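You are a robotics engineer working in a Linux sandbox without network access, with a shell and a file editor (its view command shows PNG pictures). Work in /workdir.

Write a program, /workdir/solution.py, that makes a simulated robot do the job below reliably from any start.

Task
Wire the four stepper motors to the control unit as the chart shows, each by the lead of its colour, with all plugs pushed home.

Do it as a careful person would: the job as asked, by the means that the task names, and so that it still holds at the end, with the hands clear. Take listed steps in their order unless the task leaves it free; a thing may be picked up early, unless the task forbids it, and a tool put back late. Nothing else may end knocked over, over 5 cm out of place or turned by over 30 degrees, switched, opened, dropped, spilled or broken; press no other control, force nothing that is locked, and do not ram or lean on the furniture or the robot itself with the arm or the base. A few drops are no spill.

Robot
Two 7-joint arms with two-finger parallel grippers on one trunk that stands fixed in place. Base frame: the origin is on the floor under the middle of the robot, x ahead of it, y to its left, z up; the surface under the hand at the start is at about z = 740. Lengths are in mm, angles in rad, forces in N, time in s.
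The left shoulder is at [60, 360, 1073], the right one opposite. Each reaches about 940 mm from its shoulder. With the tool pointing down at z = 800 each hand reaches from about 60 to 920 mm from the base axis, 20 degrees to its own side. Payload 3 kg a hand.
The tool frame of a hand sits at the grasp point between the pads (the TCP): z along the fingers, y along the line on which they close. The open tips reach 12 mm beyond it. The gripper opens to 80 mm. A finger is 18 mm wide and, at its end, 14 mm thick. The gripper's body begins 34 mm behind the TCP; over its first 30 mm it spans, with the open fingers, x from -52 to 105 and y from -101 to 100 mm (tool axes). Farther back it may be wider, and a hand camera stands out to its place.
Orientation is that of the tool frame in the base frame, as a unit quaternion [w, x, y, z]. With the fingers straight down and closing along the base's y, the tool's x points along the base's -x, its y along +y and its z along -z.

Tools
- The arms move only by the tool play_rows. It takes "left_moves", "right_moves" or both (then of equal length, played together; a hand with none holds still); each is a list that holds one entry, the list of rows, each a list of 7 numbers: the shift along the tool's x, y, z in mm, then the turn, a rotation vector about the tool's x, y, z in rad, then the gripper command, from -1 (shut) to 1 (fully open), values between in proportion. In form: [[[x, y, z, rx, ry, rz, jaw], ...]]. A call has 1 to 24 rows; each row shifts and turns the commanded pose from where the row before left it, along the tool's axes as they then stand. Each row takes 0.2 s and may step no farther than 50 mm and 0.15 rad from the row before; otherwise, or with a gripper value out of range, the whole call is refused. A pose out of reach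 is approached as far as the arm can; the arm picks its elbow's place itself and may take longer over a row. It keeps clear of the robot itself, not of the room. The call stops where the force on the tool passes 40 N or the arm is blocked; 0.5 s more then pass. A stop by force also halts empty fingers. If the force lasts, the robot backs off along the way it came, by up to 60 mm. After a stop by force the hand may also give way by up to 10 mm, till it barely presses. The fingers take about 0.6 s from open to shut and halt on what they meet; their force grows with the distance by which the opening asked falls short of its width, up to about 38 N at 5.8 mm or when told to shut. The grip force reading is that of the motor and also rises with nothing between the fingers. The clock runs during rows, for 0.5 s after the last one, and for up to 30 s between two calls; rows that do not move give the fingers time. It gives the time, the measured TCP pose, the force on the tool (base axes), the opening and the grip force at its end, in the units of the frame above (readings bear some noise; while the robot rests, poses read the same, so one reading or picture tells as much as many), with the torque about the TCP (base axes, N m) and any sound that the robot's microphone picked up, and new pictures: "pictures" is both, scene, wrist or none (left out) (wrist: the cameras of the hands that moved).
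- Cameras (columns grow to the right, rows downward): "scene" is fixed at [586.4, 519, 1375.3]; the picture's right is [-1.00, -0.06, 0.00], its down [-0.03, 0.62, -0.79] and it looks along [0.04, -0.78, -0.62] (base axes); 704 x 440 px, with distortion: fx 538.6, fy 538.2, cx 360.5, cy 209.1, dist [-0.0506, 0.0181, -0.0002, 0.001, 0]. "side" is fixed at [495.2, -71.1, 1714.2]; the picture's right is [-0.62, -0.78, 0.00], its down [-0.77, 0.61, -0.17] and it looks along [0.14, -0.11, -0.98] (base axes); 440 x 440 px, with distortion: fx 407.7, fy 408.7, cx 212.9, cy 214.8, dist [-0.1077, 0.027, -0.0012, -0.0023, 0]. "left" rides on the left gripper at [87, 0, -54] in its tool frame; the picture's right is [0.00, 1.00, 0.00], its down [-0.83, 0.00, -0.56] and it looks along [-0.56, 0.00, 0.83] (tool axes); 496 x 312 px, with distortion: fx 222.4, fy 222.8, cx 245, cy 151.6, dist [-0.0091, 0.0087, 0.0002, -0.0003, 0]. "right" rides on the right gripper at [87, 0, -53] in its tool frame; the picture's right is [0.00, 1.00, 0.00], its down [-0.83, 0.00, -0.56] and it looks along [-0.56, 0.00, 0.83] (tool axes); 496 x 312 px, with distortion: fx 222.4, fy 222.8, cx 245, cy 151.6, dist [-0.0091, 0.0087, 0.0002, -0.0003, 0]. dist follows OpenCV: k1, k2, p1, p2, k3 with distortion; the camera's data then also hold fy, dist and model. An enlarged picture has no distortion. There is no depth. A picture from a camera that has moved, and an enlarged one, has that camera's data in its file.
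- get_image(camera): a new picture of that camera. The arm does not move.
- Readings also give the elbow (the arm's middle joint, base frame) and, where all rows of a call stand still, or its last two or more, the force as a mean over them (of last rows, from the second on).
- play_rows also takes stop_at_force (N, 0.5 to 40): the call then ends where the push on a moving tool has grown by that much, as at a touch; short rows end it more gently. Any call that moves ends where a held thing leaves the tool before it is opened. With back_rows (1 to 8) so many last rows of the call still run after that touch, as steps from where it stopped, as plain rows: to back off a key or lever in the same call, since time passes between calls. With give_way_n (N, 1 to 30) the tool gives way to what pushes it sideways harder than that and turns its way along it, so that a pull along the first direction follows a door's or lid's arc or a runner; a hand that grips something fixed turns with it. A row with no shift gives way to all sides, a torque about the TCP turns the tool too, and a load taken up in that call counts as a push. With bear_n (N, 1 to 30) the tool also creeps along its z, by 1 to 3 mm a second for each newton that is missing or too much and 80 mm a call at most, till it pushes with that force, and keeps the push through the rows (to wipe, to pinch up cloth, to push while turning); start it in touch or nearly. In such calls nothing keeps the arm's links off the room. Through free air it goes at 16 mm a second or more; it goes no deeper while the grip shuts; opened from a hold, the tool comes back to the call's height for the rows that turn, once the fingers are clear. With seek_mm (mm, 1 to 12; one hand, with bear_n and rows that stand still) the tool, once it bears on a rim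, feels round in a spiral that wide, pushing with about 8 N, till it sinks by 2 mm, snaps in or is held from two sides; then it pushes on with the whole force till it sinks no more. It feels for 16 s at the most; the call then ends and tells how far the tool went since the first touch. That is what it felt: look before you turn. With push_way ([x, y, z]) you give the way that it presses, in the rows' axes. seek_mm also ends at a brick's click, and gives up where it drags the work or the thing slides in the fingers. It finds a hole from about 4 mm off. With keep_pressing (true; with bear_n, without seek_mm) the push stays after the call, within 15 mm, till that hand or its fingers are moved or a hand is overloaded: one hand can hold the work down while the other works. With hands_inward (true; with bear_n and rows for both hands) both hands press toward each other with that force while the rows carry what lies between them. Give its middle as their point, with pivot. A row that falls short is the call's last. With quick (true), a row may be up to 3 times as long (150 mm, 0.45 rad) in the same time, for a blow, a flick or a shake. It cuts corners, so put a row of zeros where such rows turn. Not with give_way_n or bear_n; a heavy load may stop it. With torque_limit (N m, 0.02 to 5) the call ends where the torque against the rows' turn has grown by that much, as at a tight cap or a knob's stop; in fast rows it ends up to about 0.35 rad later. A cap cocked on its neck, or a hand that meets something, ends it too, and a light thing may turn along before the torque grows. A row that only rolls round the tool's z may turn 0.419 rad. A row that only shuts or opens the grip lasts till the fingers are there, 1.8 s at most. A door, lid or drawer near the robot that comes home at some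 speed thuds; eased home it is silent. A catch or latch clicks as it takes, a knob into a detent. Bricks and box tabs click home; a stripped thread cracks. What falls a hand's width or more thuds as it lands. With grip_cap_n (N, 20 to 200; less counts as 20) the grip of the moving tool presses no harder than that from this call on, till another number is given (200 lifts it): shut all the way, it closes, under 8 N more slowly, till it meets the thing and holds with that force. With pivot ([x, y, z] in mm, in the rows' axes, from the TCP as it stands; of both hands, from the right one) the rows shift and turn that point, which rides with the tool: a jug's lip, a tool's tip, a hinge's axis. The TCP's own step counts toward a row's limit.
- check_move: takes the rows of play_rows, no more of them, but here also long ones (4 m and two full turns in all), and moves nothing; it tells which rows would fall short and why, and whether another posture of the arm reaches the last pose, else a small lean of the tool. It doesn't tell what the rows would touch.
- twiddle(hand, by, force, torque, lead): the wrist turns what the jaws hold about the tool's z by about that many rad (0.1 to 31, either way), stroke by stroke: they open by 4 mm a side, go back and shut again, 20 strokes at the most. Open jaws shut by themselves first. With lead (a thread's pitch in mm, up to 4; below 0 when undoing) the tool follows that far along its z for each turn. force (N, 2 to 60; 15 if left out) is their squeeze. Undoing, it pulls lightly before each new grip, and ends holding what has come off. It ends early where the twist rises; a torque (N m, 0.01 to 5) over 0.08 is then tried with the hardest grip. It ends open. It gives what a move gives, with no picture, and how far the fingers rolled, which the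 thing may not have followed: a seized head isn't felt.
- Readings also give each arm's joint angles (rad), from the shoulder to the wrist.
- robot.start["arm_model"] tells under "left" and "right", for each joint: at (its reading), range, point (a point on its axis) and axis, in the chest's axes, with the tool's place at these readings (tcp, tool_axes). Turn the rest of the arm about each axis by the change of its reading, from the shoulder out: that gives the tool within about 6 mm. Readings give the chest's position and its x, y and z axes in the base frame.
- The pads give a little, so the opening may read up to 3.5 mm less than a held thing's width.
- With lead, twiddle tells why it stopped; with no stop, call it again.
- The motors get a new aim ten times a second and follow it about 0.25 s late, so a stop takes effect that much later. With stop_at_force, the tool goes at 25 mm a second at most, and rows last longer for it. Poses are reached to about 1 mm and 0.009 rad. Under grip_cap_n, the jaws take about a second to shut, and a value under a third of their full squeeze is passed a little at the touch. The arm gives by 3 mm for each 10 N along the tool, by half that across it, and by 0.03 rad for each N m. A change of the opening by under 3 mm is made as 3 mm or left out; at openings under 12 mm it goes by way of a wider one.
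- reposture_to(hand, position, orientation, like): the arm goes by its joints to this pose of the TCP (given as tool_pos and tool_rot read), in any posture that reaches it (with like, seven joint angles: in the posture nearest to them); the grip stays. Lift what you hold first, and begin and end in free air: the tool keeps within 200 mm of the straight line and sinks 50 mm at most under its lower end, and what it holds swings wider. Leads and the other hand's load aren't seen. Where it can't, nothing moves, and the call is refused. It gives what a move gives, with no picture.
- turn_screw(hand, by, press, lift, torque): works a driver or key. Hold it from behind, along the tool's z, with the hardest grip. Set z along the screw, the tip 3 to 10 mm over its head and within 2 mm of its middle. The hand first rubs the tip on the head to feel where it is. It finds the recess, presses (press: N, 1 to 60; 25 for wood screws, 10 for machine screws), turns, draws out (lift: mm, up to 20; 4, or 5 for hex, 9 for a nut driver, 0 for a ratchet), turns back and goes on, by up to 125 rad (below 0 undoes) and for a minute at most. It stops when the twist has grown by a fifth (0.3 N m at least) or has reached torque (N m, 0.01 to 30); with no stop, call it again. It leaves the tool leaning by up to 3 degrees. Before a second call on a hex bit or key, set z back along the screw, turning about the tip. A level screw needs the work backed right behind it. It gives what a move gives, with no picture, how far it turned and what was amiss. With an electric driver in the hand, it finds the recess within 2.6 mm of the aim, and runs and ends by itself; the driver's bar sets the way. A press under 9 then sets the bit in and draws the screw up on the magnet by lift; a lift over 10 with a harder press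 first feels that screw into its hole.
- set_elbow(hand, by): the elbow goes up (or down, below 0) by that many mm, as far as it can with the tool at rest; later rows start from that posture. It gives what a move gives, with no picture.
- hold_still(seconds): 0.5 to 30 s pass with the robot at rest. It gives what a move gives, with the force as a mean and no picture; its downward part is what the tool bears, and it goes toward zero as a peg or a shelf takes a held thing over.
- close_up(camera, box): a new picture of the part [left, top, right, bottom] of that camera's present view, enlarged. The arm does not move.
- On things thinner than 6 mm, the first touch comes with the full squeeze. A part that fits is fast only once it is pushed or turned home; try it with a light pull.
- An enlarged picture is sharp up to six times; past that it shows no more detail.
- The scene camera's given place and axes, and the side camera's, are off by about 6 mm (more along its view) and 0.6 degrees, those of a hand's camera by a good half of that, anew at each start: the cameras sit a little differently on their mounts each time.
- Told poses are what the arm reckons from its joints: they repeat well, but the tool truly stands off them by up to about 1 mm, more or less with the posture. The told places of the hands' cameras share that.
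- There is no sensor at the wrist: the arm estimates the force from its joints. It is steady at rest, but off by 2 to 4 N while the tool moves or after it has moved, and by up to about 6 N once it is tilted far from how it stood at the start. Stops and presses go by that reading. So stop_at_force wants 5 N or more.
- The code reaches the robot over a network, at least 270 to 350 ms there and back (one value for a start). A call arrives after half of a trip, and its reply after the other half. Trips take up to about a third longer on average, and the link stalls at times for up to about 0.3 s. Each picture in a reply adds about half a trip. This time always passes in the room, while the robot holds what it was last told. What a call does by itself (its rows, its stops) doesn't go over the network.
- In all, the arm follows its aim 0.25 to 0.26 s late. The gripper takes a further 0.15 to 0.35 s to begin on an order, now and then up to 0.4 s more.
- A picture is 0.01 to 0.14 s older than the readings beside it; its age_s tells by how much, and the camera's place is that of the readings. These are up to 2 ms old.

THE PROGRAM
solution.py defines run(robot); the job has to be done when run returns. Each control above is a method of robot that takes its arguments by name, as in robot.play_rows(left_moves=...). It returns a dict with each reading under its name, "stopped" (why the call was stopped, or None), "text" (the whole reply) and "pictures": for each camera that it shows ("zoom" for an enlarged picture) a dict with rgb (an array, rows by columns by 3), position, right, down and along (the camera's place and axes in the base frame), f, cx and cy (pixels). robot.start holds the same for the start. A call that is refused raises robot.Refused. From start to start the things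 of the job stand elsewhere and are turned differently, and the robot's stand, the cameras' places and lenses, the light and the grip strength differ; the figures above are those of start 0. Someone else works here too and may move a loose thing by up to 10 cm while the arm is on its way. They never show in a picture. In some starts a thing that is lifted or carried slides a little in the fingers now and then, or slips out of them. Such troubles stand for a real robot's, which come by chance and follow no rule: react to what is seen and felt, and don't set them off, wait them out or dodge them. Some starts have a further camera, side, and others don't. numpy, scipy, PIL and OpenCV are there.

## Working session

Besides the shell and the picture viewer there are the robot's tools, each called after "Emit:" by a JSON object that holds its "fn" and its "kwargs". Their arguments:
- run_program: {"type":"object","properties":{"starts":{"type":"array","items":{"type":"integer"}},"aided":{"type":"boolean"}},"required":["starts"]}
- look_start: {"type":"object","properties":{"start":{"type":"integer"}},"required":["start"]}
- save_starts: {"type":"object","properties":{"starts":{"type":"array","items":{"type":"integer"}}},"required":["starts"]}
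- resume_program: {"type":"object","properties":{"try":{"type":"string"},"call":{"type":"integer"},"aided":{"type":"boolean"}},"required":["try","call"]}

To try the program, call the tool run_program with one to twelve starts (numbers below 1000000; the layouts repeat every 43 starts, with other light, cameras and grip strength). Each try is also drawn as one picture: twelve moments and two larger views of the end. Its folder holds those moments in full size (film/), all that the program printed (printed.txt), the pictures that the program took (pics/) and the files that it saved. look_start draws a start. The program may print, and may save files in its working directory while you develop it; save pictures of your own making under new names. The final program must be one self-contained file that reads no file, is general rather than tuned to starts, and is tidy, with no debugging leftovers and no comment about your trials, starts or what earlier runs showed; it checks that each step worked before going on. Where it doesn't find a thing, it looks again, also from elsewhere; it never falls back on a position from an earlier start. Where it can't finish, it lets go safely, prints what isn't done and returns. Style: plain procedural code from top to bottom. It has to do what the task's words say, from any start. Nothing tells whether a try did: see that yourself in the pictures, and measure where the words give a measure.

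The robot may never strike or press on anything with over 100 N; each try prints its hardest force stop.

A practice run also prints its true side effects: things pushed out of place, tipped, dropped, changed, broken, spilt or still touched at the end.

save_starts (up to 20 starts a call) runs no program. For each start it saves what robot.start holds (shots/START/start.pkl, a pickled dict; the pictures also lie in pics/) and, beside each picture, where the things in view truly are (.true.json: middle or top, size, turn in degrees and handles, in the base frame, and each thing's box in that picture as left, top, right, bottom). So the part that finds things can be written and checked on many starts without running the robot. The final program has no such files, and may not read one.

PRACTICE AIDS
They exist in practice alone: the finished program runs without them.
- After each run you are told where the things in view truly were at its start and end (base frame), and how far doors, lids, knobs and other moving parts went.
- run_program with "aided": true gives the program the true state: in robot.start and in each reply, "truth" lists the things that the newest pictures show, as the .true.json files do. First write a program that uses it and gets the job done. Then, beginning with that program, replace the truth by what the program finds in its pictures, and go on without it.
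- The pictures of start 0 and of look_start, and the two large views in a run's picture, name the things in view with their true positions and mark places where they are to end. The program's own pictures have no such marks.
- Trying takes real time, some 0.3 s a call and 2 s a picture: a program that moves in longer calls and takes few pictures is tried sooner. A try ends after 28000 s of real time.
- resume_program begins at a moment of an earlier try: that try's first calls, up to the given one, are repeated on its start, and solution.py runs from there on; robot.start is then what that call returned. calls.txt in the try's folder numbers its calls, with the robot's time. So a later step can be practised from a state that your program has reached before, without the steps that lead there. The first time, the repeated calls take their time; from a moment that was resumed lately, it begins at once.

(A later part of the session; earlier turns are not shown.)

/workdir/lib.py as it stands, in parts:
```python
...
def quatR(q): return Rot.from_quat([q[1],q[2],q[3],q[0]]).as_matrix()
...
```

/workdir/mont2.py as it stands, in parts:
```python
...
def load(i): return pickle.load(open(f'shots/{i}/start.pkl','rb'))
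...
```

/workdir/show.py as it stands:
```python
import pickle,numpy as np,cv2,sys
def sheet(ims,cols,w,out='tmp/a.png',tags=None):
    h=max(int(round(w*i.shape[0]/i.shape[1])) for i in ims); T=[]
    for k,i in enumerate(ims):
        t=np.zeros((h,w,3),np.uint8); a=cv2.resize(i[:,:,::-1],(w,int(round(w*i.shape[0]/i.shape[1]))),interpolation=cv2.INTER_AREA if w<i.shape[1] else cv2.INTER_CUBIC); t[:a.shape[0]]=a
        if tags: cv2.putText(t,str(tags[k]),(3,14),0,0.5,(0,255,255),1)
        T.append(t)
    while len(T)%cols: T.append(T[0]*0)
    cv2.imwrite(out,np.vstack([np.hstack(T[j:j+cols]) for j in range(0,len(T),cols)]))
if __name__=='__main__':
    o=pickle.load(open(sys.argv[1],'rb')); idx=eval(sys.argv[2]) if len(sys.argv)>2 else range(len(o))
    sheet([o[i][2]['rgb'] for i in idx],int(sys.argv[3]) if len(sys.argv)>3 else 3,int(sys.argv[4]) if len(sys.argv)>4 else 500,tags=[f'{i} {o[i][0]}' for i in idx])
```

```bash
cd /workdir
mkdir -p src; cat > src/1_head.py <<'E'
"""Wire four stepper motors to a control unit, one coloured lead each.

Lengths are in mm. A pose is a pair (position, rotation matrix) in the base frame.
Rig axes: the origin is on the table under the middle of the control unit's face, x goes into the
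sockets, y to the robot's left, z up. Plug axes: the origin is where the nose leaves the body,
x goes along the nose, y across the wide side.
"""
import itertools

import cv2
import numpy as np
from scipy import ndimage
from scipy.spatial.transform import Rotation

HANDS = ("left", "right")
SIDE = {"left": 1, "right": -1}
HUES = {"red": 2, "green": 138, "blue": 221, "yellow": 47, "teal": 193}
CHROMA = {"red": (1, -.5, -.5), "green": (-.5, 1, -.5), "blue": (-.5, -.5, 1), "yellow": (.5, .5, -1),
          "teal": (-1, .5, .5)}
LEADS = ("red", "green", "blue", "yellow")
UP = np.array([0., 0., 1.])
FINGERS_DOWN = np.diag([-1., 1., -1.])

TABLE_Z = 740.
PORT_Y = {"M1": 66., "M2": 22., "M3": -22., "M4": -66.}
MOTOR_Y = (220., 150., -150., -220.)
SOCKET_Z = 38.
RIM_SIZE, RIM_WIDTH = (13.65, 9.85), .7
UNIT_BOX = ((0., -98., 8.), (62., 98., 64.))
BODY_BOX = ((-26., -8., -6.5), (0., 8., 6.5))
NOSE_LENGTH = 10.1


E
cat > src/2_geometry.py <<'E'
# ---------------------------------------------------------------- geometry

def turn(axis, degrees):
    return Rotation.from_euler(axis, degrees, degrees=True).as_matrix()


def hand_rotation(yaw, tilt=0., roll=0.):
    """Fingers down, with the camera looking along yaw; a positive tilt points the fingers forward."""
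    return turn("z", yaw) @ turn("x", roll) @ turn("y", -tilt) @ FINGERS_DOWN


def heading(direction):
    return np.degrees(np.arctan2(direction[1], direction[0]))


def wrap(degrees):
    return (degrees + 180) % 360 - 180


def angle_between(first, second):
    return np.degrees(Rotation.from_matrix(first.T @ second).magnitude())


def to_base(pose, points):
    return pose[0] + np.asarray(points, float) @ pose[1].T


def to_local(pose, points):
    return (np.asarray(points, float) - pose[0]) @ pose[1]


def compose(first, second):
    return to_base(first, second[0]), first[1] @ second[1]


def inverse(pose):
    return -pose[1].T @ pose[0], pose[1].T


def lattice(*axes):
    return np.stack(np.meshgrid(*axes, indexing="ij"), -1).reshape(-1, len(axes)).astype(float)


def rounded_box(box, radius):
    """Points whose convex hull is a box with rounded edges."""
    low, high = np.array(box[0]) + radius, np.array(box[1]) - radius
    ways = lattice((0, 1), (0, 1), (0, 1))[1:]
    ways /= np.linalg.norm(ways, axis=1, keepdims=True)
    return np.vstack([np.where(signs > 0, high, low) + radius * ways * signs
                      for signs in lattice((-1, 1), (-1, 1), (-1, 1))])


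BODY = rounded_box(BODY_BOX, 1.1)
NOSE = np.vstack([lattice((0, NOSE_LENGTH - 1.5), (-5.9, 5.9), (-4.07, 4.07)),
                  lattice((NOSE_LENGTH,), (-5., 5.), (-3.17, 3.17))])
TAIL = np.vstack([lattice((-26,), (-4, 4), (-4, 4)), lattice((-35,), (-3, 3), (-3, 3))])
UNIT = rounded_box(UNIT_BOX, 2.)


# ---------------------------------------------------------------- pictures

def camera_pose(view):
    return np.asarray(view["position"], float), np.column_stack([view["right"], view["down"], view["along"]])


def project(view, points):
    local = to_local(camera_pose(view), points)
    depth = np.maximum(local[..., 2], 1.)
    x, y = local[..., 0] / depth, local[..., 1] / depth
    if "dist" in view:
        k1, k2, p1, p2, k3 = view["dist"]
        r = np.minimum(x * x + y * y, 4.)
        gain = 1 + r * (k1 + r * (k2 + r * k3))
        x, y = (x * gain + 2 * p1 * x * y + p2 * (r + 2 * x * x),
                y * gain + 2 * p2 * x * y + p1 * (r + 2 * y * y))
    return np.stack([view["cx"] + view["f"] * x, view["cy"] + view.get("fy", view["f"]) * y], -1)


def pixels_per_mm(view, point):
    return view["f"] / max((point - view["position"]) @ view["along"], 1.)


def in_picture(view, pixels, margin=0.):
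    height, width = view["rgb"].shape[:2]
    return np.all((pixels >= margin) & (pixels <= np.array([width, height]) - 1 - margin), axis=-1)


def sample(image, pixels):
    return ndimage.map_coordinates(image, [pixels[..., 1], pixels[..., 0]], order=1, mode="nearest")


def table_grey(view):
    """The colour of the table, taken as the median of the picture's unsaturated middle tones."""
    pixels = view["rgb"][:view["rgb"].shape[0] * 2 // 3:2, ::2].reshape(-1, 3).astype(float)
    plain = pixels[(np.ptp(pixels, axis=1) < .3 * pixels.max(axis=1)) & (pixels.max(axis=1) > 30)]
    return np.median(plain, axis=0) if len(plain) else np.full(3, 90.)


def balanced(view):
    """The picture with the table's grey as one."""
    return (view["rgb"] / view["grey"]).astype(np.float32)


def colour_masks(view):
    hue, saturation, value = cv2.split(cv2.cvtColor(cv2.GaussianBlur(balanced(view), (0, 0), .6), cv2.COLOR_RGB2HSV))
    masks = {name: (abs(wrap(hue - centre)) < (20 if name == "green" else 11)) & (value > .3)
             & (saturation > {"yellow": .58, "red": .42}.get(name, .36)) for name, centre in HUES.items()}
    masks["white"] = (saturation < .25) & (value > 1.3)
    return masks


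E
cat > src/3_fitting.py <<'E'
# ---------------------------------------------------------------- fitting shapes to edges

def outline(view, pose, shape, spacing):
    """Points of a convex shape that lie on its outline in a picture, their normals there, and the outline."""
    pixels = project(view, to_base(pose, shape))
    hull = cv2.convexHull(pixels.astype(np.float32), returnPoints=False)[:, 0]
    points, normals = [np.zeros((0, 3))], [np.zeros((0, 2))]
    for a, b in zip(hull, np.roll(hull, -1)):
        side = pixels[b] - pixels[a]
        length = np.linalg.norm(side)
        count = min(int(length / spacing), 40)
        if count:
            normal = np.array([side[1], -side[0]]) / length
            points.append(shape[a] + np.outer((np.arange(count) + .5) / count, shape[b] - shape[a]))
            normals.append(np.tile(normal * np.sign(normal @ (pixels[a] - pixels.mean(axis=0))), (count, 1)))
    return np.vstack(points), np.vstack(normals), pixels[hull].astype(np.float32)


def depth_inside(polygon, pixels):
    return np.array([cv2.pointPolygonTest(polygon, (float(u), float(v)), True) for u, v in pixels])


def slopes(image, pixels, normals, reach):
    """How fast the image rises along each normal, in steps of a quarter pixel, and those steps."""
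    steps = np.arange(-round(4 * reach), round(4 * reach) + 1) / 4
    line = pixels[:, None] + steps[:, None] * normals[:, None]
    tangents = (normals @ [[0, 1], [-1, 0]])[:, None]
    profile = np.mean([sample(image, line + k * tangents) for k in (-1.5, -.5, .5, 1.5)], axis=0)
    return 4 * ndimage.gaussian_filter1d(profile, 2.5, axis=1, order=1, mode="nearest"), steps


def matches(view, points, pixels, normals, response, steps, least):
    """For each point, the pixel along its normal where the response peaks, and whether that is an edge."""
    peak = (response * (1 - .3 * (steps / steps[-1]) ** 2)).argmax(axis=1)
    found = (response[np.arange(len(peak)), peak] > least) & (peak > 0) & (peak < len(steps) - 1)
    return view, points, normals, pixels + steps[peak, None] * normals, found


def falling_edges(view, pose, points, normals, image, reach, least):
    pixels = project(view, to_base(pose, points))
    seen = in_picture(view, pixels, 2)
    rise, steps = slopes(image, pixels[seen], normals[seen], max(2., reach * pixels_per_mm(view, pose[0])))
    return matches(view, points[seen], pixels[seen], normals[seen], -rise, steps, least)


def plug_edges(view, pose, reach, colour):
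    """Edge matches for a plug's coloured body and for its white nose."""
    image = balanced(view)
    spacing = max(2., .7 * pixels_per_mm(view, pose[0]))
    body, nose, tail = (outline(view, pose, shape, spacing) for shape in (BODY, NOSE, TAIL))
    eye = to_local(pose, view["position"])[0]
    covers = ([nose[2]] if eye > 0 else [tail[2]] if eye < -26 else []), [body[2]]
    found = []
    for (points, normals, _), polygons, channel in zip((body, nose), covers, (image @ CHROMA[colour], image.min(axis=2))):
        free = np.ones(len(points), bool)
        for polygon in polygons:
            free &= depth_inside(polygon, project(view, to_base(pose, points))) < -.6 * spacing
        found.append(falling_edges(view, pose, points[free], normals[free], channel, reach, .035))
    return found


def unit_edges(view, pose, reach):
    points, normals, _ = outline(view, pose, UNIT, 3.)
    return [falling_edges(view, pose, points, normals, balanced(view) @ CHROMA["teal"], reach, .03)]


def rim_outline(view, pose):
    """Points on the middle line of a socket's rim, side by side, and their normals in the picture."""
    half = np.array([0, *RIM_SIZE]) / 2
    outward = np.repeat([[0, 1, 0], [0, -1, 0], [0, 0, 1], [0, 0, -1]], 12, axis=0)
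    along = np.cross(outward, [1, 0, 0])
    points = (outward + along * np.tile(np.linspace(-.8, .8, 12), 4)[:, None]) * half
    pixels = project(view, to_base(pose, points))
    normals = (project(view, to_base(pose, points + along)) - pixels) @ [[0, 1], [-1, 0]]
    normals *= np.sign(np.sum(normals * (pixels - pixels.mean(axis=0)), axis=1, keepdims=True))
    return points, pixels, normals / np.linalg.norm(normals, axis=1, keepdims=True)


def rim_edges(view, pose, reach, white_face):
    """Edge matches for a socket's grey rim, between the dark hole and the face around it."""
    points, pixels, normals = rim_outline(view, pose)
    scale = pixels_per_mm(view, pose[0])
    image = np.log(balanced(view)[..., 0] + .15)
    inner, steps = slopes(image, pixels - normals * scale * RIM_WIDTH / 2, normals, reach * scale)
    outer, _ = slopes(image, pixels + normals * scale * RIM_WIDTH / 2, normals, reach * scale)
    response = np.sqrt(np.maximum(inner, 0) * np.maximum(outer if white_face else -outer, 0))
    return [matches(view, points, pixels, normals, response, steps, .04)]


def shifted(pose, change):
    return compose(pose, (change[:3], Rotation.from_rotvec(change[3:]).as_matrix()))


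def misfit(pose, edges):
    return np.concatenate([np.sum((project(view, to_base(pose, points)) - pixels) * normals, axis=1)
                           for view, points, normals, pixels, _ in edges])


def fit_pose(guess, spread, find_edges, reaches, noise=.4):
    """Move a shape from its guessed pose till it fits the edges that are found within shrinking reaches.

    spread is how far the guess may be off, in mm and degrees, along and about the shape's axes. Returns
    the pose and, for each set of edges, the share of its points that fit.
    """
    stiffness = 1 / np.concatenate([spread[:3], np.radians(spread[3:])]) ** 2
    nudges = np.diag([1e-2] * 3 + [1e-3] * 3)
    change = np.zeros(6)
    for reach in reaches:
        edges = find_edges(shifted(guess, change), reach)
        found = np.concatenate([edge[4] for edge in edges])
        wide = max(noise, .3 * reach * pixels_per_mm(edges[0][0], guess[0]))
        for scale in np.geomspace(wide, max(noise, wide / 4), 4):
            errors = misfit(shifted(guess, change), edges)
            jacobian = np.column_stack([(misfit(shifted(guess, change + nudge), edges) - errors) / nudge.sum()
                                        for nudge in nudges])
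            weights = found / (scale ** 2 + errors ** 2) / 4
            change -= np.linalg.solve(jacobian.T @ (jacobian * weights[:, None]) + np.diag(stiffness),
                                      jacobian.T @ (errors * weights) + stiffness * change)
    pose = shifted(guess, change)
    return pose, [np.sum(edge[4] & (abs(misfit(pose, [edge])) < 2.5 * noise)) / max(len(edge[4]), 1) for edge in edges]


def camera_error(view, opening):
    """How far a hand's camera sits off its told place, in tool axes, from where it sees the pads' borders."""
    steps = np.linspace(0, 1, 10)[:, None]
    borders = [np.array(start) + steps * np.subtract(end, start) + [0, opening / 2, 0]
               for start, end in (((9, 9.4, 9), (9, 9.55, -3.7)), ((6.5, 8.3, -5.7), (-7, 8.3, -5.7)))]
    points = np.array([border * [1, side, 1] for border in borders for side in (-1, 1)])
    pixels = project(view, to_base(view["tool"], points))
    normals = (pixels[:, -1] - pixels[:, 0]) @ [[0, 1], [-1, 0]]
    normals *= np.sign(normals[:, :1]) * [[1], [-1], [1], [-1]] / np.linalg.norm(normals, axis=1, keepdims=True)
    points, normals = points.reshape(-1, 3), np.repeat(normals, len(steps), axis=0)
    darkness = -np.log(view["rgb"].mean(axis=2) + 15)
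    errors = lattice(*[np.arange(-11, 11.1, .75)] * 3)
    pixels = project(view, to_base(view["tool"], points - errors[:, None]))
    contrast = np.minimum(sample(darkness, pixels + 1.5 * normals) - sample(darkness, pixels - 1.5 * normals), .7)
    guess = shifted(view["tool"], np.r_[-errors[contrast.mean(axis=1).argmax()], 0, 0, 0])
    pose, (share,) = fit_pose(guess, (3, 3, 3, .01, .01, .01),
                              lambda at, reach: [falling_edges(view, at, points, -normals, darkness, reach, .03)], (1.5, 1))
    return -to_local(view["tool"], pose[0]) if share > .7 else None


def find_rig(views):
    """The rig's pose, from the outline of the teal control unit, or None."""
    inside = lattice((8, 54), np.linspace(-90, 90, 7), (64,)), lattice((0,), np.linspace(-88, 88, 5), (16,))
    around = np.vstack([lattice((72,), np.linspace(-90, 90, 5), (64,)), lattice((-8,), np.linspace(-90, 90, 5), (4,)),
                        lattice((15, 45), (-115, 115), (64,))])
    points = np.vstack([*inside, around])
    signs = np.r_[np.ones(len(points) - len(around)), -np.ones(len(around))]
    places = lattice(np.arange(620, 940, 6), np.arange(-350, 300, 6), (TABLE_Z,))
    masks = [cv2.GaussianBlur(colour_masks(view)["teal"].astype(np.float32), (0, 0), 2) for view in views]
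    best = 0., None
    for yaw in range(-24, 25, 4):
        spots = places[:, None] + points @ turn("z", yaw).T
        scores = sum(sample(mask, project(view, spots)) for view, mask in zip(views, masks)) @ signs
        if scores.max() > best[0]:
            best = scores.max(), (places[scores.argmax()], turn("z", yaw))
    return None if best[1] is None else refit_rig(views, best[1], (9, 6, 4, 3, 2))


def refit_rig(views, guess, reaches):
    pose, shares = fit_pose(guess, (10, 10, 1, .01, .01, 4), lambda at, reach: [
        edge for view in views for edge in unit_edges(view, at, reach)], reaches, noise=.8)
    return pose if max(shares) > .6 else None


E
cat > dev.py <<'E'
import glob,pickle,json,numpy as np,cv2,time
exec(''.join(open(f).read() for f in sorted(glob.glob('src/[1-8]*.py'))))
from lib import quatR
from show import sheet
from geo import loadpic
def start_views(i,cal=True):
    d=pickle.load(open(f'shots/{i}/start.pkl','rb')); V=[]
    for h in HANDS:
        v=dict(d['pictures'][h]); v['tool']=(np.array(d[h+'_tool_pos']),quatR(d[h+'_tool_rot'])); v['grey']=table_grey(v)
        e=camera_error(v,d[h+'_grip_width']); v['err']=e
        if e is not None: v['position']=v['position']+v['tool'][1]@e
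        V.append(v)
    return V
def draw(view,pose,shapes,im=None,col=(255,0,255)):
    im=view['rgb'].copy() if im is None else im
    for s in shapes: cv2.polylines(im,[(outline(view,pose,s,5)[2]*16).astype(np.int32)],True,col,1,cv2.LINE_AA,4)
    return im
E
python3 -c "
from dev import *
for i in range(32):
    t=time.time(); V=start_views(i); rig=find_rig(V)
    T=json.load(open(f'shots/{i}/pics/000_scene.true.json'))['things']
    print(i,None if rig is None else (rig[0].round(1),round(heading(rig[1][:,0]),1)),' '.join('%s(%.0f,%.0f)'%(x['name'][0],*to_local(rig,x['centre'])[:2]) for x in T if 'plug' in x['name']) if rig else '',[v['err'] is None for v in V if v['err'] is None],round(time.time()-t,1))
"
```

```text
0 (array([ 783.7, -129.7,  741.2]), np.float64(0.3)) r(-156,105) r(-111,110) g(-90,-50) g(-44,-43) b(-74,65) b(-29,59) y(-159,34) y(-113,44) [] 0.7
1 (array([785.3, -29.5, 742.4]), np.float64(-0.2)) r(-194,35) r(-148,30) g(-82,-84) g(-37,-93) b(-86,31) b(-40,25) y(-202,-104) y(-156,-100) [] 0.6
2 (array([785.4, -30.8, 741.8]), np.float64(-0.0)) r(-203,74) r(-158,86) g(-80,-130) g(-35,-118) b(-95,-22) b(-49,-26) y(-198,-59) y(-155,-43) [] 0.6
3 (array([787.2, -31.4, 741.6]), np.float64(0.2)) r(-201,54) r(-155,38) g(-90,-78) g(-44,-69) b(-91,32) b(-54,60) y(-202,-43) y(-159,-58) [] 0.7
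4 (array([787.8, -30.9, 740.9]), np.float64(0.2)) r(-200,76) r(-161,99) g(-74,-29) g(-15,-43) b(-84,69) b(-39,60) y(-170,-34) y(-128,-15) [] 0.6
5 (array([783.2, -81.6, 740.5]), np.float64(-0.0)) r(-167,115) r(-121,114) g(-84,-78) g(-40,-95) b(-135,17) b(-90,26) y(-196,-113) y(-158,-86) [] 0.6
6 (array([785.9, -30.3, 741.8]), np.float64(-0.2)) r(-202,105) r(-156,108) g(-93,-39) g(-47,-33) b(-107,34) b(-61,31) y(-160,-128) y(-130,-118) [] 0.6
7 (array([785.3, -29.3, 742. ]), np.float64(-0.5)) r(-170,151) r(-126,137) g(-97,-83) g(-52,-74) b(-72,8) b(-26,9) y(-162,25) y(-116,33) [] 0.7
8 (array([784.9, -29.8, 741.7]), np.float64(0.4)) r(-176,108) r(-132,121) g(-83,-61) g(-38,-70) b(-86,90) b(-40,90) y(-171,-90) y(-131,-110) [] 0.6
9 (array([784.4, -30.1, 742.4]), np.float64(0.2)) r(-196,105) r(-154,87) g(-102,-111) g(-57,-100) b(-59,119) b(-31,95) y(-156,7) y(-110,11) [] 0.6
10 (array([786.4, -81.4, 741.2]), np.float64(0.2)) r(-176,17) r(-132,30) g(-77,-86) g(-31,-81) b(-82,23) b(-36,25) y(-188,-117) y(-142,-108) [] 0.6
11 (array([ 788.3, -130.5,  740.5]), np.float64(0.5)) r(-172,140) r(-127,137) g(-87,-24) g(-41,-23) b(-88,54) b(-42,51) y(-173,-9) y(-131,-23) [] 0.7
12 (array([783.4, -31.6, 741.5]), np.float64(-0.2)) r(-176,151) r(-130,149) g(-87,-46) g(-43,-60) b(-79,76) b(-38,55) y(-195,-53) y(-153,-71) [] 0.6
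13 (array([784.7, -28.4, 742. ]), np.float64(-0.0)) r(-167,35) r(-122,40) g(-78,-33) g(-32,-41) b(-76,49) b(-31,57) y(-186,-93) y(-146,-96) [] 0.6
14 (array([786.4, -32.2, 741.6]), np.float64(0.4)) r(-114,169) r(-69,178) g(-70,-104) g(-44,-79) b(-109,69) b(-65,57) y(-184,-74) y(-141,-59) [] 0.6
15 (array([785. , -29.2, 740.8]), np.float64(0.3)) r(-197,106) r(-151,106) g(-75,-57) g(-29,-56) b(-77,22) b(-32,17) y(-173,-59) y(-130,-43) [] 0.7
16 (array([786.1, -79.5, 739.9]), np.float64(0.1)) r(-182,137) r(-141,158) g(-82,-54) g(-36,-56) b(-141,14) b(-95,15) y(-175,-122) y(-130,-131) [] 0.6
17 (array([786.9, -80.3, 742. ]), np.float64(0.3)) r(-170,106) r(-128,125) g(-82,-102) g(-36,-97) b(-91,56) b(-52,81) y(-135,-28) y(-89,-26) [] 0.6
18 (array([784.8, -35.6, 741.3]), np.float64(0.5)) r(-175,81) r(-131,67) g(-100,-98) g(-54,-93) b(-81,128) b(-40,108) y(-83,0) y(-37,3) [] 0.6
19 (array([786. , -30.1, 740.6]), np.float64(-0.0)) r(-172,29) r(-127,37) g(-89,-122) g(-46,-107) b(-111,103) b(-67,91) y(-201,-84) y(-162,-108) [] 0.7
20 (array([784.2, -30.8, 741.8]), np.float64(-0.5)) r(-178,38) r(-133,50) g(-79,-31) g(-33,-30) b(-88,45) b(-42,40) y(-169,-64) y(-123,-67) [] 0.6
21 (array([786.4, -29.3, 742.6]), np.float64(-0.2)) r(-176,80) r(-132,93) g(-82,-89) g(-36,-95) b(-94,30) b(-49,25) y(-175,-42) y(-130,-49) [] 0.6
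22 (array([783.8, -31. , 741.9]), np.float64(0.6)) r(-197,128) r(-154,128) g(-86,-125) g(-46,-104) b(-127,41) b(-95,31) y(-199,-52) y(-154,-40) [] 0.6
23 (array([785.4, -29.8, 740. ]), np.float64(-0.1)) r(-192,97) r(-149,82) g(-75,-113) g(-30,-123) b(-74,107) b(-29,108) y(-155,-46) y(-111,-32) [] 0.7
24 (array([785.3, -31.4, 741.2]), np.float64(0.4)) r(-197,46) r(-155,24) g(-75,-125) g(-30,-118) b(-95,35) b(-55,43) y(-193,-126) y(-147,-124) [] 0.6
25 (array([785.6, -79.3, 740.6]), np.float64(-0.7)) r(-192,119) r(-151,139) g(-80,-25) g(-34,-26) b(-112,47) b(-66,53) y(-170,-121) y(-124,-124) [] 0.6
26 (array([787.6, -81.5, 741.8]), np.float64(0.4)) r(-168,64) r(-122,61) g(-77,-40) g(-31,-39) b(-79,105) b(-34,98) y(-187,-76) y(-142,-92) [] 0.6
27 (array([786.2, -31.8, 741.4]), np.float64(0.3)) r(-168,136) r(-123,149) g(-90,-77) g(-45,-68) b(-103,37) b(-59,52) y(-200,-9) y(-157,-26) [] 0.6
28 (array([784.8, -34.5, 741.6]), np.float64(1.3)) r(-194,24) r(-151,41) g(-93,-16) g(-51,-22) b(-88,68) b(-43,60) y(-210,-62) y(-170,-61) [] 0.6
29 (array([787.2, -31.2, 741.7]), np.float64(1.1)) r(-171,129) r(-125,132) g(-72,-23) g(-35,-51) b(-81,125) b(-38,107) y(-198,-74) y(-152,-76) [] 0.6
30 (array([786.9, -30.8, 742.7]), np.float64(0.0)) r(-197,126) r(-151,130) g(-94,-15) g(-48,-21) b(-94,79) b(-57,107) y(-196,-87) y(-154,-106) [] 0.7
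31 (array([785.9, -28.5, 741.9]), np.float64(0.1)) r(-189,45) r(-148,65) g(-85,-71) g(-42,-90) b(-106,33) b(-60,37) y(-201,-50) y(-155,-55) [] 0.6
```

```bash
cd /workdir
cat > t1.py <<'E'
from dev import *
import dev
from scipy.optimize import least_squares
o=pickle.load(open('runs/003_start0/views.pkl','rb')); V=[]
for h,p,q,pics in o[:9]:
    v=list(pics.values())[0]; v['position']=v['position']+quatR(q)@[-5,1.85,-1.66]; v['grey']=table_grey(v); V.append(v)
W=[V[k] for k in(0,1,2,3,4,5,7)]
z=np.array([784,-130,0,62,98,8,64,2.])
def mk(z): return (np.array([z[0],z[1],740]),turn('z',z[2])),rounded_box(((0,-z[4],z[5]),(z[3],z[4],z[6])),z[7])
for reach in(4,3,2,1.5,1.5):
    pose,U=mk(z); E=[]
    for v in W:
        pts,n,_=outline(v,pose,U,3); e=falling_edges(v,pose,pts,n,balanced(v)@CHROMA['teal'],reach,.04)
        E.append(e)
    lo=np.array([0,-z[4],z[5]]);hi=np.array([z[3],z[4],z[6]])
    def res(y):
        l=np.array([0,-y[4],y[5]]);h=np.array([y[3],y[4],y[6]])
        return np.concatenate([misfit(mk(y)[0],[(e[0],l+(e[1]-lo)/(hi-lo)*(h-l),*e[2:])])[e[4]]/pixels_per_mm(e[0],pose[0]) for e in E]+[(y-z)*.01])
    s=least_squares(res,z,loss='cauchy',f_scale=.4); z=s.x; print(z.round(2),np.median(abs(s.fun)))
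rig=mk(z)[0]
for name,y in list(PORT_Y.items())+list(zip('ZXEY',MOTOR_Y)):
    W2=[v for v in(V[1],V[3],V[4],V[5],V[7]) if in_picture(v,project(v,to_base(rig,[0,y,38])),15)]
    if W2:
        p,sh=fit_pose(compose(rig,(np.array([0,y,38.]),np.eye(3))),(3,3,3,.1,.1,.1),lambda at,r:[e for v in W2 for e in rim_edges(v,at,r,len(name)==1)],(3,2,1.5),noise=.8); print(name,to_local(rig,p[0]).round(2),np.round(sh,2))
o=pickle.load(open('runs/005_start0/views.pkl','rb'))
for k in (8,9,12,13):
    _,r,v=o[k]; tool=(np.array(r['right_tool_pos']),quatR(r['right_tool_rot'])); v['position']=v['position']+tool[1]@[-5,1.85,-1.66]; v['grey']=V[2]['grey']
    g=compose(tool,(np.array([-13,0,9.]),FINGERS_DOWN@turn('y',10)))
    p,sh=fit_pose(g,(4,1,3,3,8,3),lambda at,r:plug_edges(v,at,r,'yellow'),(3,2,1,.6,.4)); h=compose(inverse(tool),p)
    print(k,h[0].round(2),Rotation.from_matrix(FINGERS_DOWN@h[1]).as_rotvec(degrees=True).round(2),sh,p[0].round(2))
p2,sh=fit_pose(compose(rig,(np.array([0,-66,38.]),np.eye(3))),(2,3,3,.3,.3,.3),lambda at,r:rim_edges(v,at,r,False),(3,1.5,.7,.5)); print(p2[0].round(2),sh)
E
python3 t1.py
```

```text
[ 7.8334e+02 -1.2956e+02 -2.5000e-01  6.0930e+01  9.7240e+01  1.0320e+01
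  6.7030e+01  2.0000e+00] 0.35403813882203045
[ 7.8284e+02 -1.2951e+02 -2.0000e-01  6.0810e+01  9.7000e+01  1.0760e+01
  6.7580e+01  2.0000e+00] 0.2939045681801924
[ 7.8284e+02 -1.2952e+02 -2.0000e-01  6.0750e+01  9.6990e+01  1.0760e+01
  6.7620e+01  2.0000e+00] 0.2607450891488152
[ 7.8288e+02 -1.2952e+02 -2.1000e-01  6.0690e+01  9.6990e+01  1.0740e+01
  6.7640e+01  2.0000e+00] 0.2343670130546097
[ 7.8288e+02 -1.2952e+02 -2.0000e-01  6.0700e+01  9.6990e+01  1.0740e+01
  6.7630e+01  2.0000e+00] 0.21929584412743824
M1 [ 0.4  65.38 39.96] [1. 1. 1. 1.]
M2 [ 0.47 21.46 39.88] [1. 1. 1. 1.]
M3 [  0.67 -22.43  39.66] [1.   1.   0.71 0.79]
M4 [  0.61 -66.25  39.73] [1. 1. 1. 1.]
Z [ -0.37 218.99  40.3 ] [1. 1. 1.]
X [ -0.33 149.22  40.07] [1. 1. 1.]
E [   1.35 -150.28   39.33] [1. 1.]
Y [   2.41 -220.85   39.18] [1.]
8 [-10.92   0.32  10.1 ] [ 0.06 10.39 -0.04] [np.float64(0.84), np.float64(1.0)] [622.64 -84.24 746.6 ]
9 [-11.8   -1.08   9.7 ] [ 0.43  6.95 -0.  ] [np.float64(0.6867469879518072), np.float64(1.0)] [ 747.62 -281.75  786.21]
12 [-11.34   0.34   9.43] [ 0.29  6.93 -0.13] [np.float64(0.6707317073170732), np.float64(1.0)] [ 752.43 -197.42  794.42]
13 [-11.24  -0.25  10.19] [ 0.16  6.94 -0.02] [np.float64(0.6463414634146342), np.float64(1.0)] [ 758.2  -197.91  774.36]
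[ 784.8  -196.23  780.08] [np.float64(1.0)]
```

```bash
cd /workdir
sed -i 's/^SOCKET_Z = .*/SOCKET_Z = 40./; s/^UNIT_BOX = .*/UNIT_BOX = ((0., -97., 11.), (60.5, 97., 67.5))/' src/1_head.py
sed -i 's/(64,)/(67,)/g; s/(16,))/(19,))/; s/(4,)),/(7,)),/' src/3_fitting.py
cat > src/4_robot.py <<'E'
# ---------------------------------------------------------------- moving and looking

def tool_pose(job, hand):
    w, x, y, z = job["readings"][hand + "_tool_rot"]
    return np.array(job["readings"][hand + "_tool_pos"], float), Rotation.from_quat([x, y, z, w]).as_matrix()


def opening(job, hand):
    return job["readings"][hand + "_grip_width"]


def force(job, hand):
    return np.array(job["readings"][hand + "_contact_force"], float)


def steps_needed(start, goal, speed):
    return int(max(np.linalg.norm(goal[0] - start[0]) / (speed * .2), angle_between(start[1], goal[1]) / 7.5)) + 1


def rows_between(start, goal, count, jaw):
    step = Rotation.from_matrix(start[1].T @ goal[1]).as_rotvec() / count
    shift = start[1].T @ (goal[0] - start[0]) / count
    return [[*Rotation.from_rotvec(-k * step).apply(shift).tolist(), *step.tolist(), jaw] for k in range(count)]


def still_rows(job, hand, count):
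    return [[0., 0., 0., 0., 0., 0., job["jaw"][hand]]] * count


def play(job, rows, **options):
    """Play rows for one hand or both. Returns whether they ran to their end."""
    for first in range(0, len(next(iter(rows.values()))), 24):
        reply = job["robot"].play_rows(**{hand + "_moves": [part[first:first + 24]] for hand, part in rows.items()},
                                       **options)
        job["readings"] = reply
        if reply["stopped"]:
            return False
    return True


def move(job, paths, speed=170., settle=0, **options):
    """Take each hand through its list of poses, all hands in step. Returns whether nothing stopped them."""
    rows = {hand: [] for hand in paths}
    starts = {hand: tool_pose(job, hand) for hand in paths}
    for poses in zip(*paths.values()):
        goals = dict(zip(paths, poses))
        count = max(steps_needed(starts[hand], goals[hand], speed) for hand in paths)
        for hand in paths:
            rows[hand] += rows_between(starts[hand], goals[hand], count, job["jaw"][hand])
        starts = goals
    return play(job, {hand: part + still_rows(job, hand, settle) for hand, part in rows.items()}, **options)


def aim_jaws(job, hand, width):
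    """Set the opening that the next rows of this hand will ask for."""
    job["jaw"][hand] = width / 40. - 1


def set_jaws(job, hand, width):
    aim_jaws(job, hand, width)
    play(job, {hand: still_rows(job, hand, 2)})


def raised(pose, height):
    """The same pose, at least so high over the table."""
    return np.array([*pose[0][:2], max(pose[0][2], TABLE_Z + height)]), pose[1]


def turning_path(hand, start, goal):
    """Poses from start to goal that turn the hand the way round that its wrist allows."""
    yaws = [wrap(heading(pose[1][:, 1]) - 90 + 70 * SIDE[hand]) for pose in (start, goal)]
    if abs(yaws[1] - yaws[0]) < 150:
        return [goal]
    return [((start[0] + goal[0]) / 2, hand_rotation(np.mean(yaws) - 70 * SIDE[hand])), goal]


def travel(job, hand, goal, speed=170., settle=0):
    """Go up to where the hand clears the rig, across, and down to the goal."""
    start = raised(tool_pose(job, hand), CLEAR_HEIGHT)
    return move(job, {hand: [start, *turning_path(hand, start, raised(goal, CLEAR_HEIGHT)), goal]}, speed, settle)


def rest_pose(hand):
    return np.array([520., 420. * SIDE[hand] - 40, TABLE_Z + 250]), FINGERS_DOWN


def as_view(job, hand, picture):
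    """A hand camera's picture with the tool's pose, the table's grey and the camera's true place."""
    view = dict(picture, tool=compose(camera_pose(picture), inverse(job["mount"][hand])), grey=job["grey"][hand])
    view["position"] = picture["position"] + view["tool"][1] @ job["camera_error"][hand]
    return view


def look_from(job, goals):
    """Move both hands and take a picture with each."""
    move(job, {hand: [pose] for hand, pose in goals.items()}, speed=200., settle=1)
    views = []
    for hand in goals:
        picture = job["robot"].get_image(camera=hand)["pictures"][hand]
        job["grey"][hand] = table_grey(picture)
        views.append(as_view(job, hand, picture))
    return views


def look_closely(job, hand, points, margin):
    """An enlarged picture from a hand's camera that shows these points with a margin in mm."""
    view = dict(job["robot"].start["pictures"][hand])
    tool = tool_pose(job, hand)
    place, axes = compose(tool, job["mount"][hand])
    view.update(position=place + tool[1] @ job["camera_error"][hand], right=axes[:, 0], down=axes[:, 1], along=axes[:, 2])
    pixels = project(view, points)
    size = np.array(view["rgb"].shape[1::-1], float)
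    span = np.ptp(pixels, axis=0) + 2 * margin * pixels_per_mm(view, np.mean(points, axis=0))
    span = size * np.clip(max(span / size), 1 / 6, .9)
    corner = np.clip((pixels.min(axis=0) + pixels.max(axis=0) - span) / 2, 0, size - span)
    reply = job["robot"].close_up(camera=hand, box=[*corner.tolist(), *(corner + span).tolist()])
    return as_view(job, hand, reply["pictures"]["zoom"])


def new_job(robot):
    job = {"robot": robot, "readings": robot.start, "jaw": dict.fromkeys(HANDS, 1.), "mount": {}, "grey": {},
           "camera_error": {hand: np.zeros(3) for hand in HANDS}, "plugged": {}}
    for hand in HANDS:
        job["mount"][hand] = compose(inverse(tool_pose(job, hand)), camera_pose(robot.start["pictures"][hand]))
        job["grey"][hand] = table_grey(robot.start["pictures"][hand])
    return job


def find_cameras_and_rig(job):
    """Measure where the hands' cameras sit and where the rig stands. Returns whether that worked."""
    for ahead, aside in ((560, -50), (620, -130), (520, 30), (600, 80)):
        views = look_from(job, {hand: (np.array([ahead, aside + 170. * SIDE[hand], TABLE_Z + 250]), FINGERS_DOWN)
                                for hand in HANDS})
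        errors = [camera_error(view, opening(job, hand)) for hand, view in zip(HANDS, views)]
        if any(error is None for error in errors):
            continue
        for hand, view, error in zip(HANDS, views, errors):
            job["camera_error"][hand] = job["camera_error"][hand] + error
            view["position"] = view["position"] + view["tool"][1] @ error
        job["rig"] = find_rig(views)
        if job["rig"] is not None:
            return True
    return False


E
cat > src/5_survey.py <<'E'
# ---------------------------------------------------------------- surveying the leads

def survey_views(job, stops):
    """Pictures of the table in front of the rig. A stop gives both hands' place in rig axes and their tilt."""
    for hand in HANDS:
        aim_jaws(job, hand, 80)
        if tool_pose(job, hand)[0][2] < TABLE_Z + CLEAR_HEIGHT - 5:
            move(job, {hand: [raised(tool_pose(job, hand), CLEAR_HEIGHT)]})
    views = []
    for x, y, height, tilt in stops:
        views += look_from(job, {hand: compose(job["rig"], (np.array([x, y + 165. * SIDE[hand], height]),
                                                            hand_rotation(0, tilt))) for hand in HANDS})
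    return views


def visible(view, pixels):
    """Whether pixels lie in a hand camera's picture, off the open fingers."""
    return in_picture(view, pixels, 1) & ((pixels[..., 1] < 200) | (abs(pixels[..., 0] - view["cx"]) < 70))


def mean_over_views(views, layer, points):
    total, count = 0., 0.
    for view in views:
        pixels = project(view, points)
        seen = visible(view, pixels)
        total, count = total + seen * sample(view["layers"][layer], pixels), count + seen
    return total / np.maximum(count, 2)


def read_table(job, views):
    """Find the table's front edge and any yellow line that is painted on it."""
    for view in views:
        saturation = cv2.cvtColor(cv2.GaussianBlur(balanced(view), (0, 0), 1), cv2.COLOR_RGB2HSV)[..., 1]
        view["layers"] = {"yellow": np.float32(colour_masks(view)["yellow"]), "floor": np.float32(saturation > .3)}
    xs, ys = np.arange(-300., -10), np.arange(-400., 400)
    points = to_base(job["rig"], lattice(xs, ys, (0,)))
    floor = np.median(mean_over_views(views, "floor", points).reshape(len(xs), -1)[:, 200:600], axis=1) > .3
    job["table_edge"] = xs[floor].max() if floor.any() else xs[0]
    yellow = mean_over_views(views, "yellow", points).reshape(len(xs), -1)[xs > job["table_edge"]]
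    job["paint"] = ys[ndimage.binary_dilation(ndimage.binary_opening(np.median(yellow, axis=0) > .3, np.ones(9)), np.ones(9))]


def add_layers(job, view):
    """Give a view the maps that the search for plugs and cables reads."""
    masks = colour_masks(view)
    masks["dark"] = cv2.GaussianBlur(balanced(view), (0, 0), .6).max(axis=2) < .55
    if len(job["paint"]):
        line = lattice(np.arange(job["table_edge"], 150, .5), np.arange(job["paint"].min(), job["paint"].max(), .5), (0,))
        pixels = project(view, to_base(job["rig"], line)).round().astype(int)
        pixels = pixels[in_picture(view, pixels)]
        masks["yellow"][pixels[:, 1], pixels[:, 0]] = False
    view["layers"] = {name: cv2.GaussianBlur(np.float32(mask), (0, 0), .8) for name, mask in masks.items()}
    for colour in LEADS:
        view["layers"]["thick " + colour] = cv2.GaussianBlur(np.float32(masks[colour]), (0, 0), 3)
    view["layers"]["gap"] = cv2.distanceTransform(np.uint8(~np.any([masks[colour] for colour in LEADS], axis=0)), cv2.DIST_L2, 5)


def occupied_space(job, views):
    """Points in front of the rig that every view shows in some lead's colour, and the colour of each."""
    points = to_base(job["rig"], lattice(np.arange(job["table_edge"] + 2, 4, 2), np.arange(-420, 360, 2), np.arange(2, 62, 3)))
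    count = np.zeros(len(points))
    for view in views:
        pixels = project(view, points)
        seen = visible(view, pixels)
        keep = ~seen | (sample(view["layers"]["gap"], pixels) < 1.3)
        points, count = points[keep], (count + seen)[keep]
    points = points[count >= 2]
    shares = np.array([mean_over_views(views, colour, points) for colour in LEADS])
    sure = shares.max(axis=0) > .4
    return points[sure], np.array(LEADS)[shares.argmax(axis=0)[sure]]


def plug_likeness(views, colour, centres, rotations):
    """How well the views show a loose plug with its body's middle at each centre, turned in each way."""
    parts = ((colour, 1., lattice((-10, 0, 10), (-5, 5), (0,))), ("white", .6, lattice((19, 21), (-3, 3), (2,))),
             ("dark", .25, lattice((-17, -20), (0,), (1,))), (colour, -.6, lattice((-8, 8), (-16, 16), (0,))))
    return sum(weight * mean_over_views(views, layer, centres[:, None, None] + points @ rotations.transpose(0, 2, 1)).mean(axis=-1)
               for layer, weight, points in parts)


def find_plugs(job, views, colour, points):
    """The poses of a lead's loose plugs, the clearest first."""
    thickness = mean_over_views(views, "thick " + colour, points)
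    points, thickness = points[thickness > .55], thickness[thickness > .55]
    rotations = np.array([turn("z", yaw) @ turn("y", pitch) for yaw in range(0, 360, 10) for pitch in (-25, 0, 25)])
    plugs = []
    while len(points):
        middle = points[thickness.argmax()]
        apart = np.linalg.norm(points - middle, axis=1) > 15
        points, thickness = points[apart], thickness[apart]
        centres = middle + lattice(*[(-6, -3, 0, 3, 6)] * 2, (-3, 0, 3))
        centres = centres[centres[:, 2] > TABLE_Z + 3]
        if not len(centres):
            continue
        likeness = plug_likeness(views, colour, centres, rotations) - .05 * abs(rotations[:, 2, 0])
        i, k = np.unravel_index(likeness.argmax(), likeness.shape)
        if likeness[i, k] < 1.05 or any(np.linalg.norm(centres[i] - body_middle(pose)) < 12 for _, pose in plugs):
            continue
        guess = centres[i] + 13 * rotations[k][:, 0], rotations[k]
        near = [view for view in views if visible(view, project(view, to_base(guess, [[10, 0, 0], [-26, 0, 0]]))).all()]
        if near:
            plugs.append((likeness[i, k], fit_plug(near, colour, guess, (4, 4, 3, 12, 12, 12), (4, 3, 2), .7)[0]))
    plugs.sort(key=lambda plug: -plug[0])
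    return [pose for _, pose in plugs if not any(np.linalg.norm(pose[0] - socket_pose(job, socket)[0]) < 8
                                                 for socket in job["plugged"])]


def body_middle(plug):
    return to_base(plug, [-13, 0, 0])


def fit_plug(views, colour, guess, spread, reaches, noise):
    """A plug's pose, and the share of its body's and its nose's outline that fits."""
    pose, shares = fit_pose(guess, spread, lambda at, reach: [
        edge for view in views for edge in plug_edges(view, at, reach, colour)], reaches, noise)
    return pose, np.mean(shares[::2]), np.mean(shares[1::2])


def socket_pose(job, socket):
    return compose(job["rig"], (np.array([0., job["socket_y"][socket], SOCKET_Z]), np.eye(3)))


def read_scene(job, views):
    if "paint" not in job:
        job["rig"] = refit_rig(views, job["rig"], (4, 3, 2)) or job["rig"]
        read_table(job, views)
    for view in views:
        add_layers(job, view)
    points, colours = occupied_space(job, views)
    plugs = {colour: find_plugs(job, views, colour, points[colours == colour]) for colour in LEADS}
    return {"views": views, "points": points, "colours": colours, "plugs": plugs}


def survey(job):
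    return read_scene(job, survey_views(job, SURVEY_STOPS))


E
cat >> src/1_head.py <<'E'
CLEAR_HEIGHT = 80.
SURVEY_STOPS = ((-150, 95, 205, 0), (-150, -95, 205, 0), (-75, 0, 170, -15))


E
cat > build.sh <<'E'
#!/bin/bash
cd /workdir; cat src/[1-8]*.py ${1:-src/9_run.py} > solution.py; python3 -m py_compile solution.py && echo built
E
chmod +x build.sh
cat > dev_survey.py <<'E'
import pickle,time
def run(robot):
    job=new_job(robot); job['socket_y']=dict(PORT_Y,**dict(zip('ZXEY',MOTOR_Y)))
    print(find_cameras_and_rig(job),job['camera_error'],job['rig'][0])
    views=survey_views(job,SURVEY_STOPS)
    pickle.dump(({k:v for k,v in job.items() if k not in('robot','readings')},views),open('survey.pkl','wb'))
    t=time.time(); sc=read_scene(job,views); print(time.time()-t,job['rig'][0],job['table_edge'],job['paint'][[0,-1]],len(sc['points']))
    for c in LEADS:
        for p in sc['plugs'][c]: print(c,to_base(p,[-12.5,0,0]).round(1),Rotation.from_matrix(p[1]).as_euler('ZYX',degrees=True).round(0))
E
./build.sh dev_survey.py
```

```text
built
```

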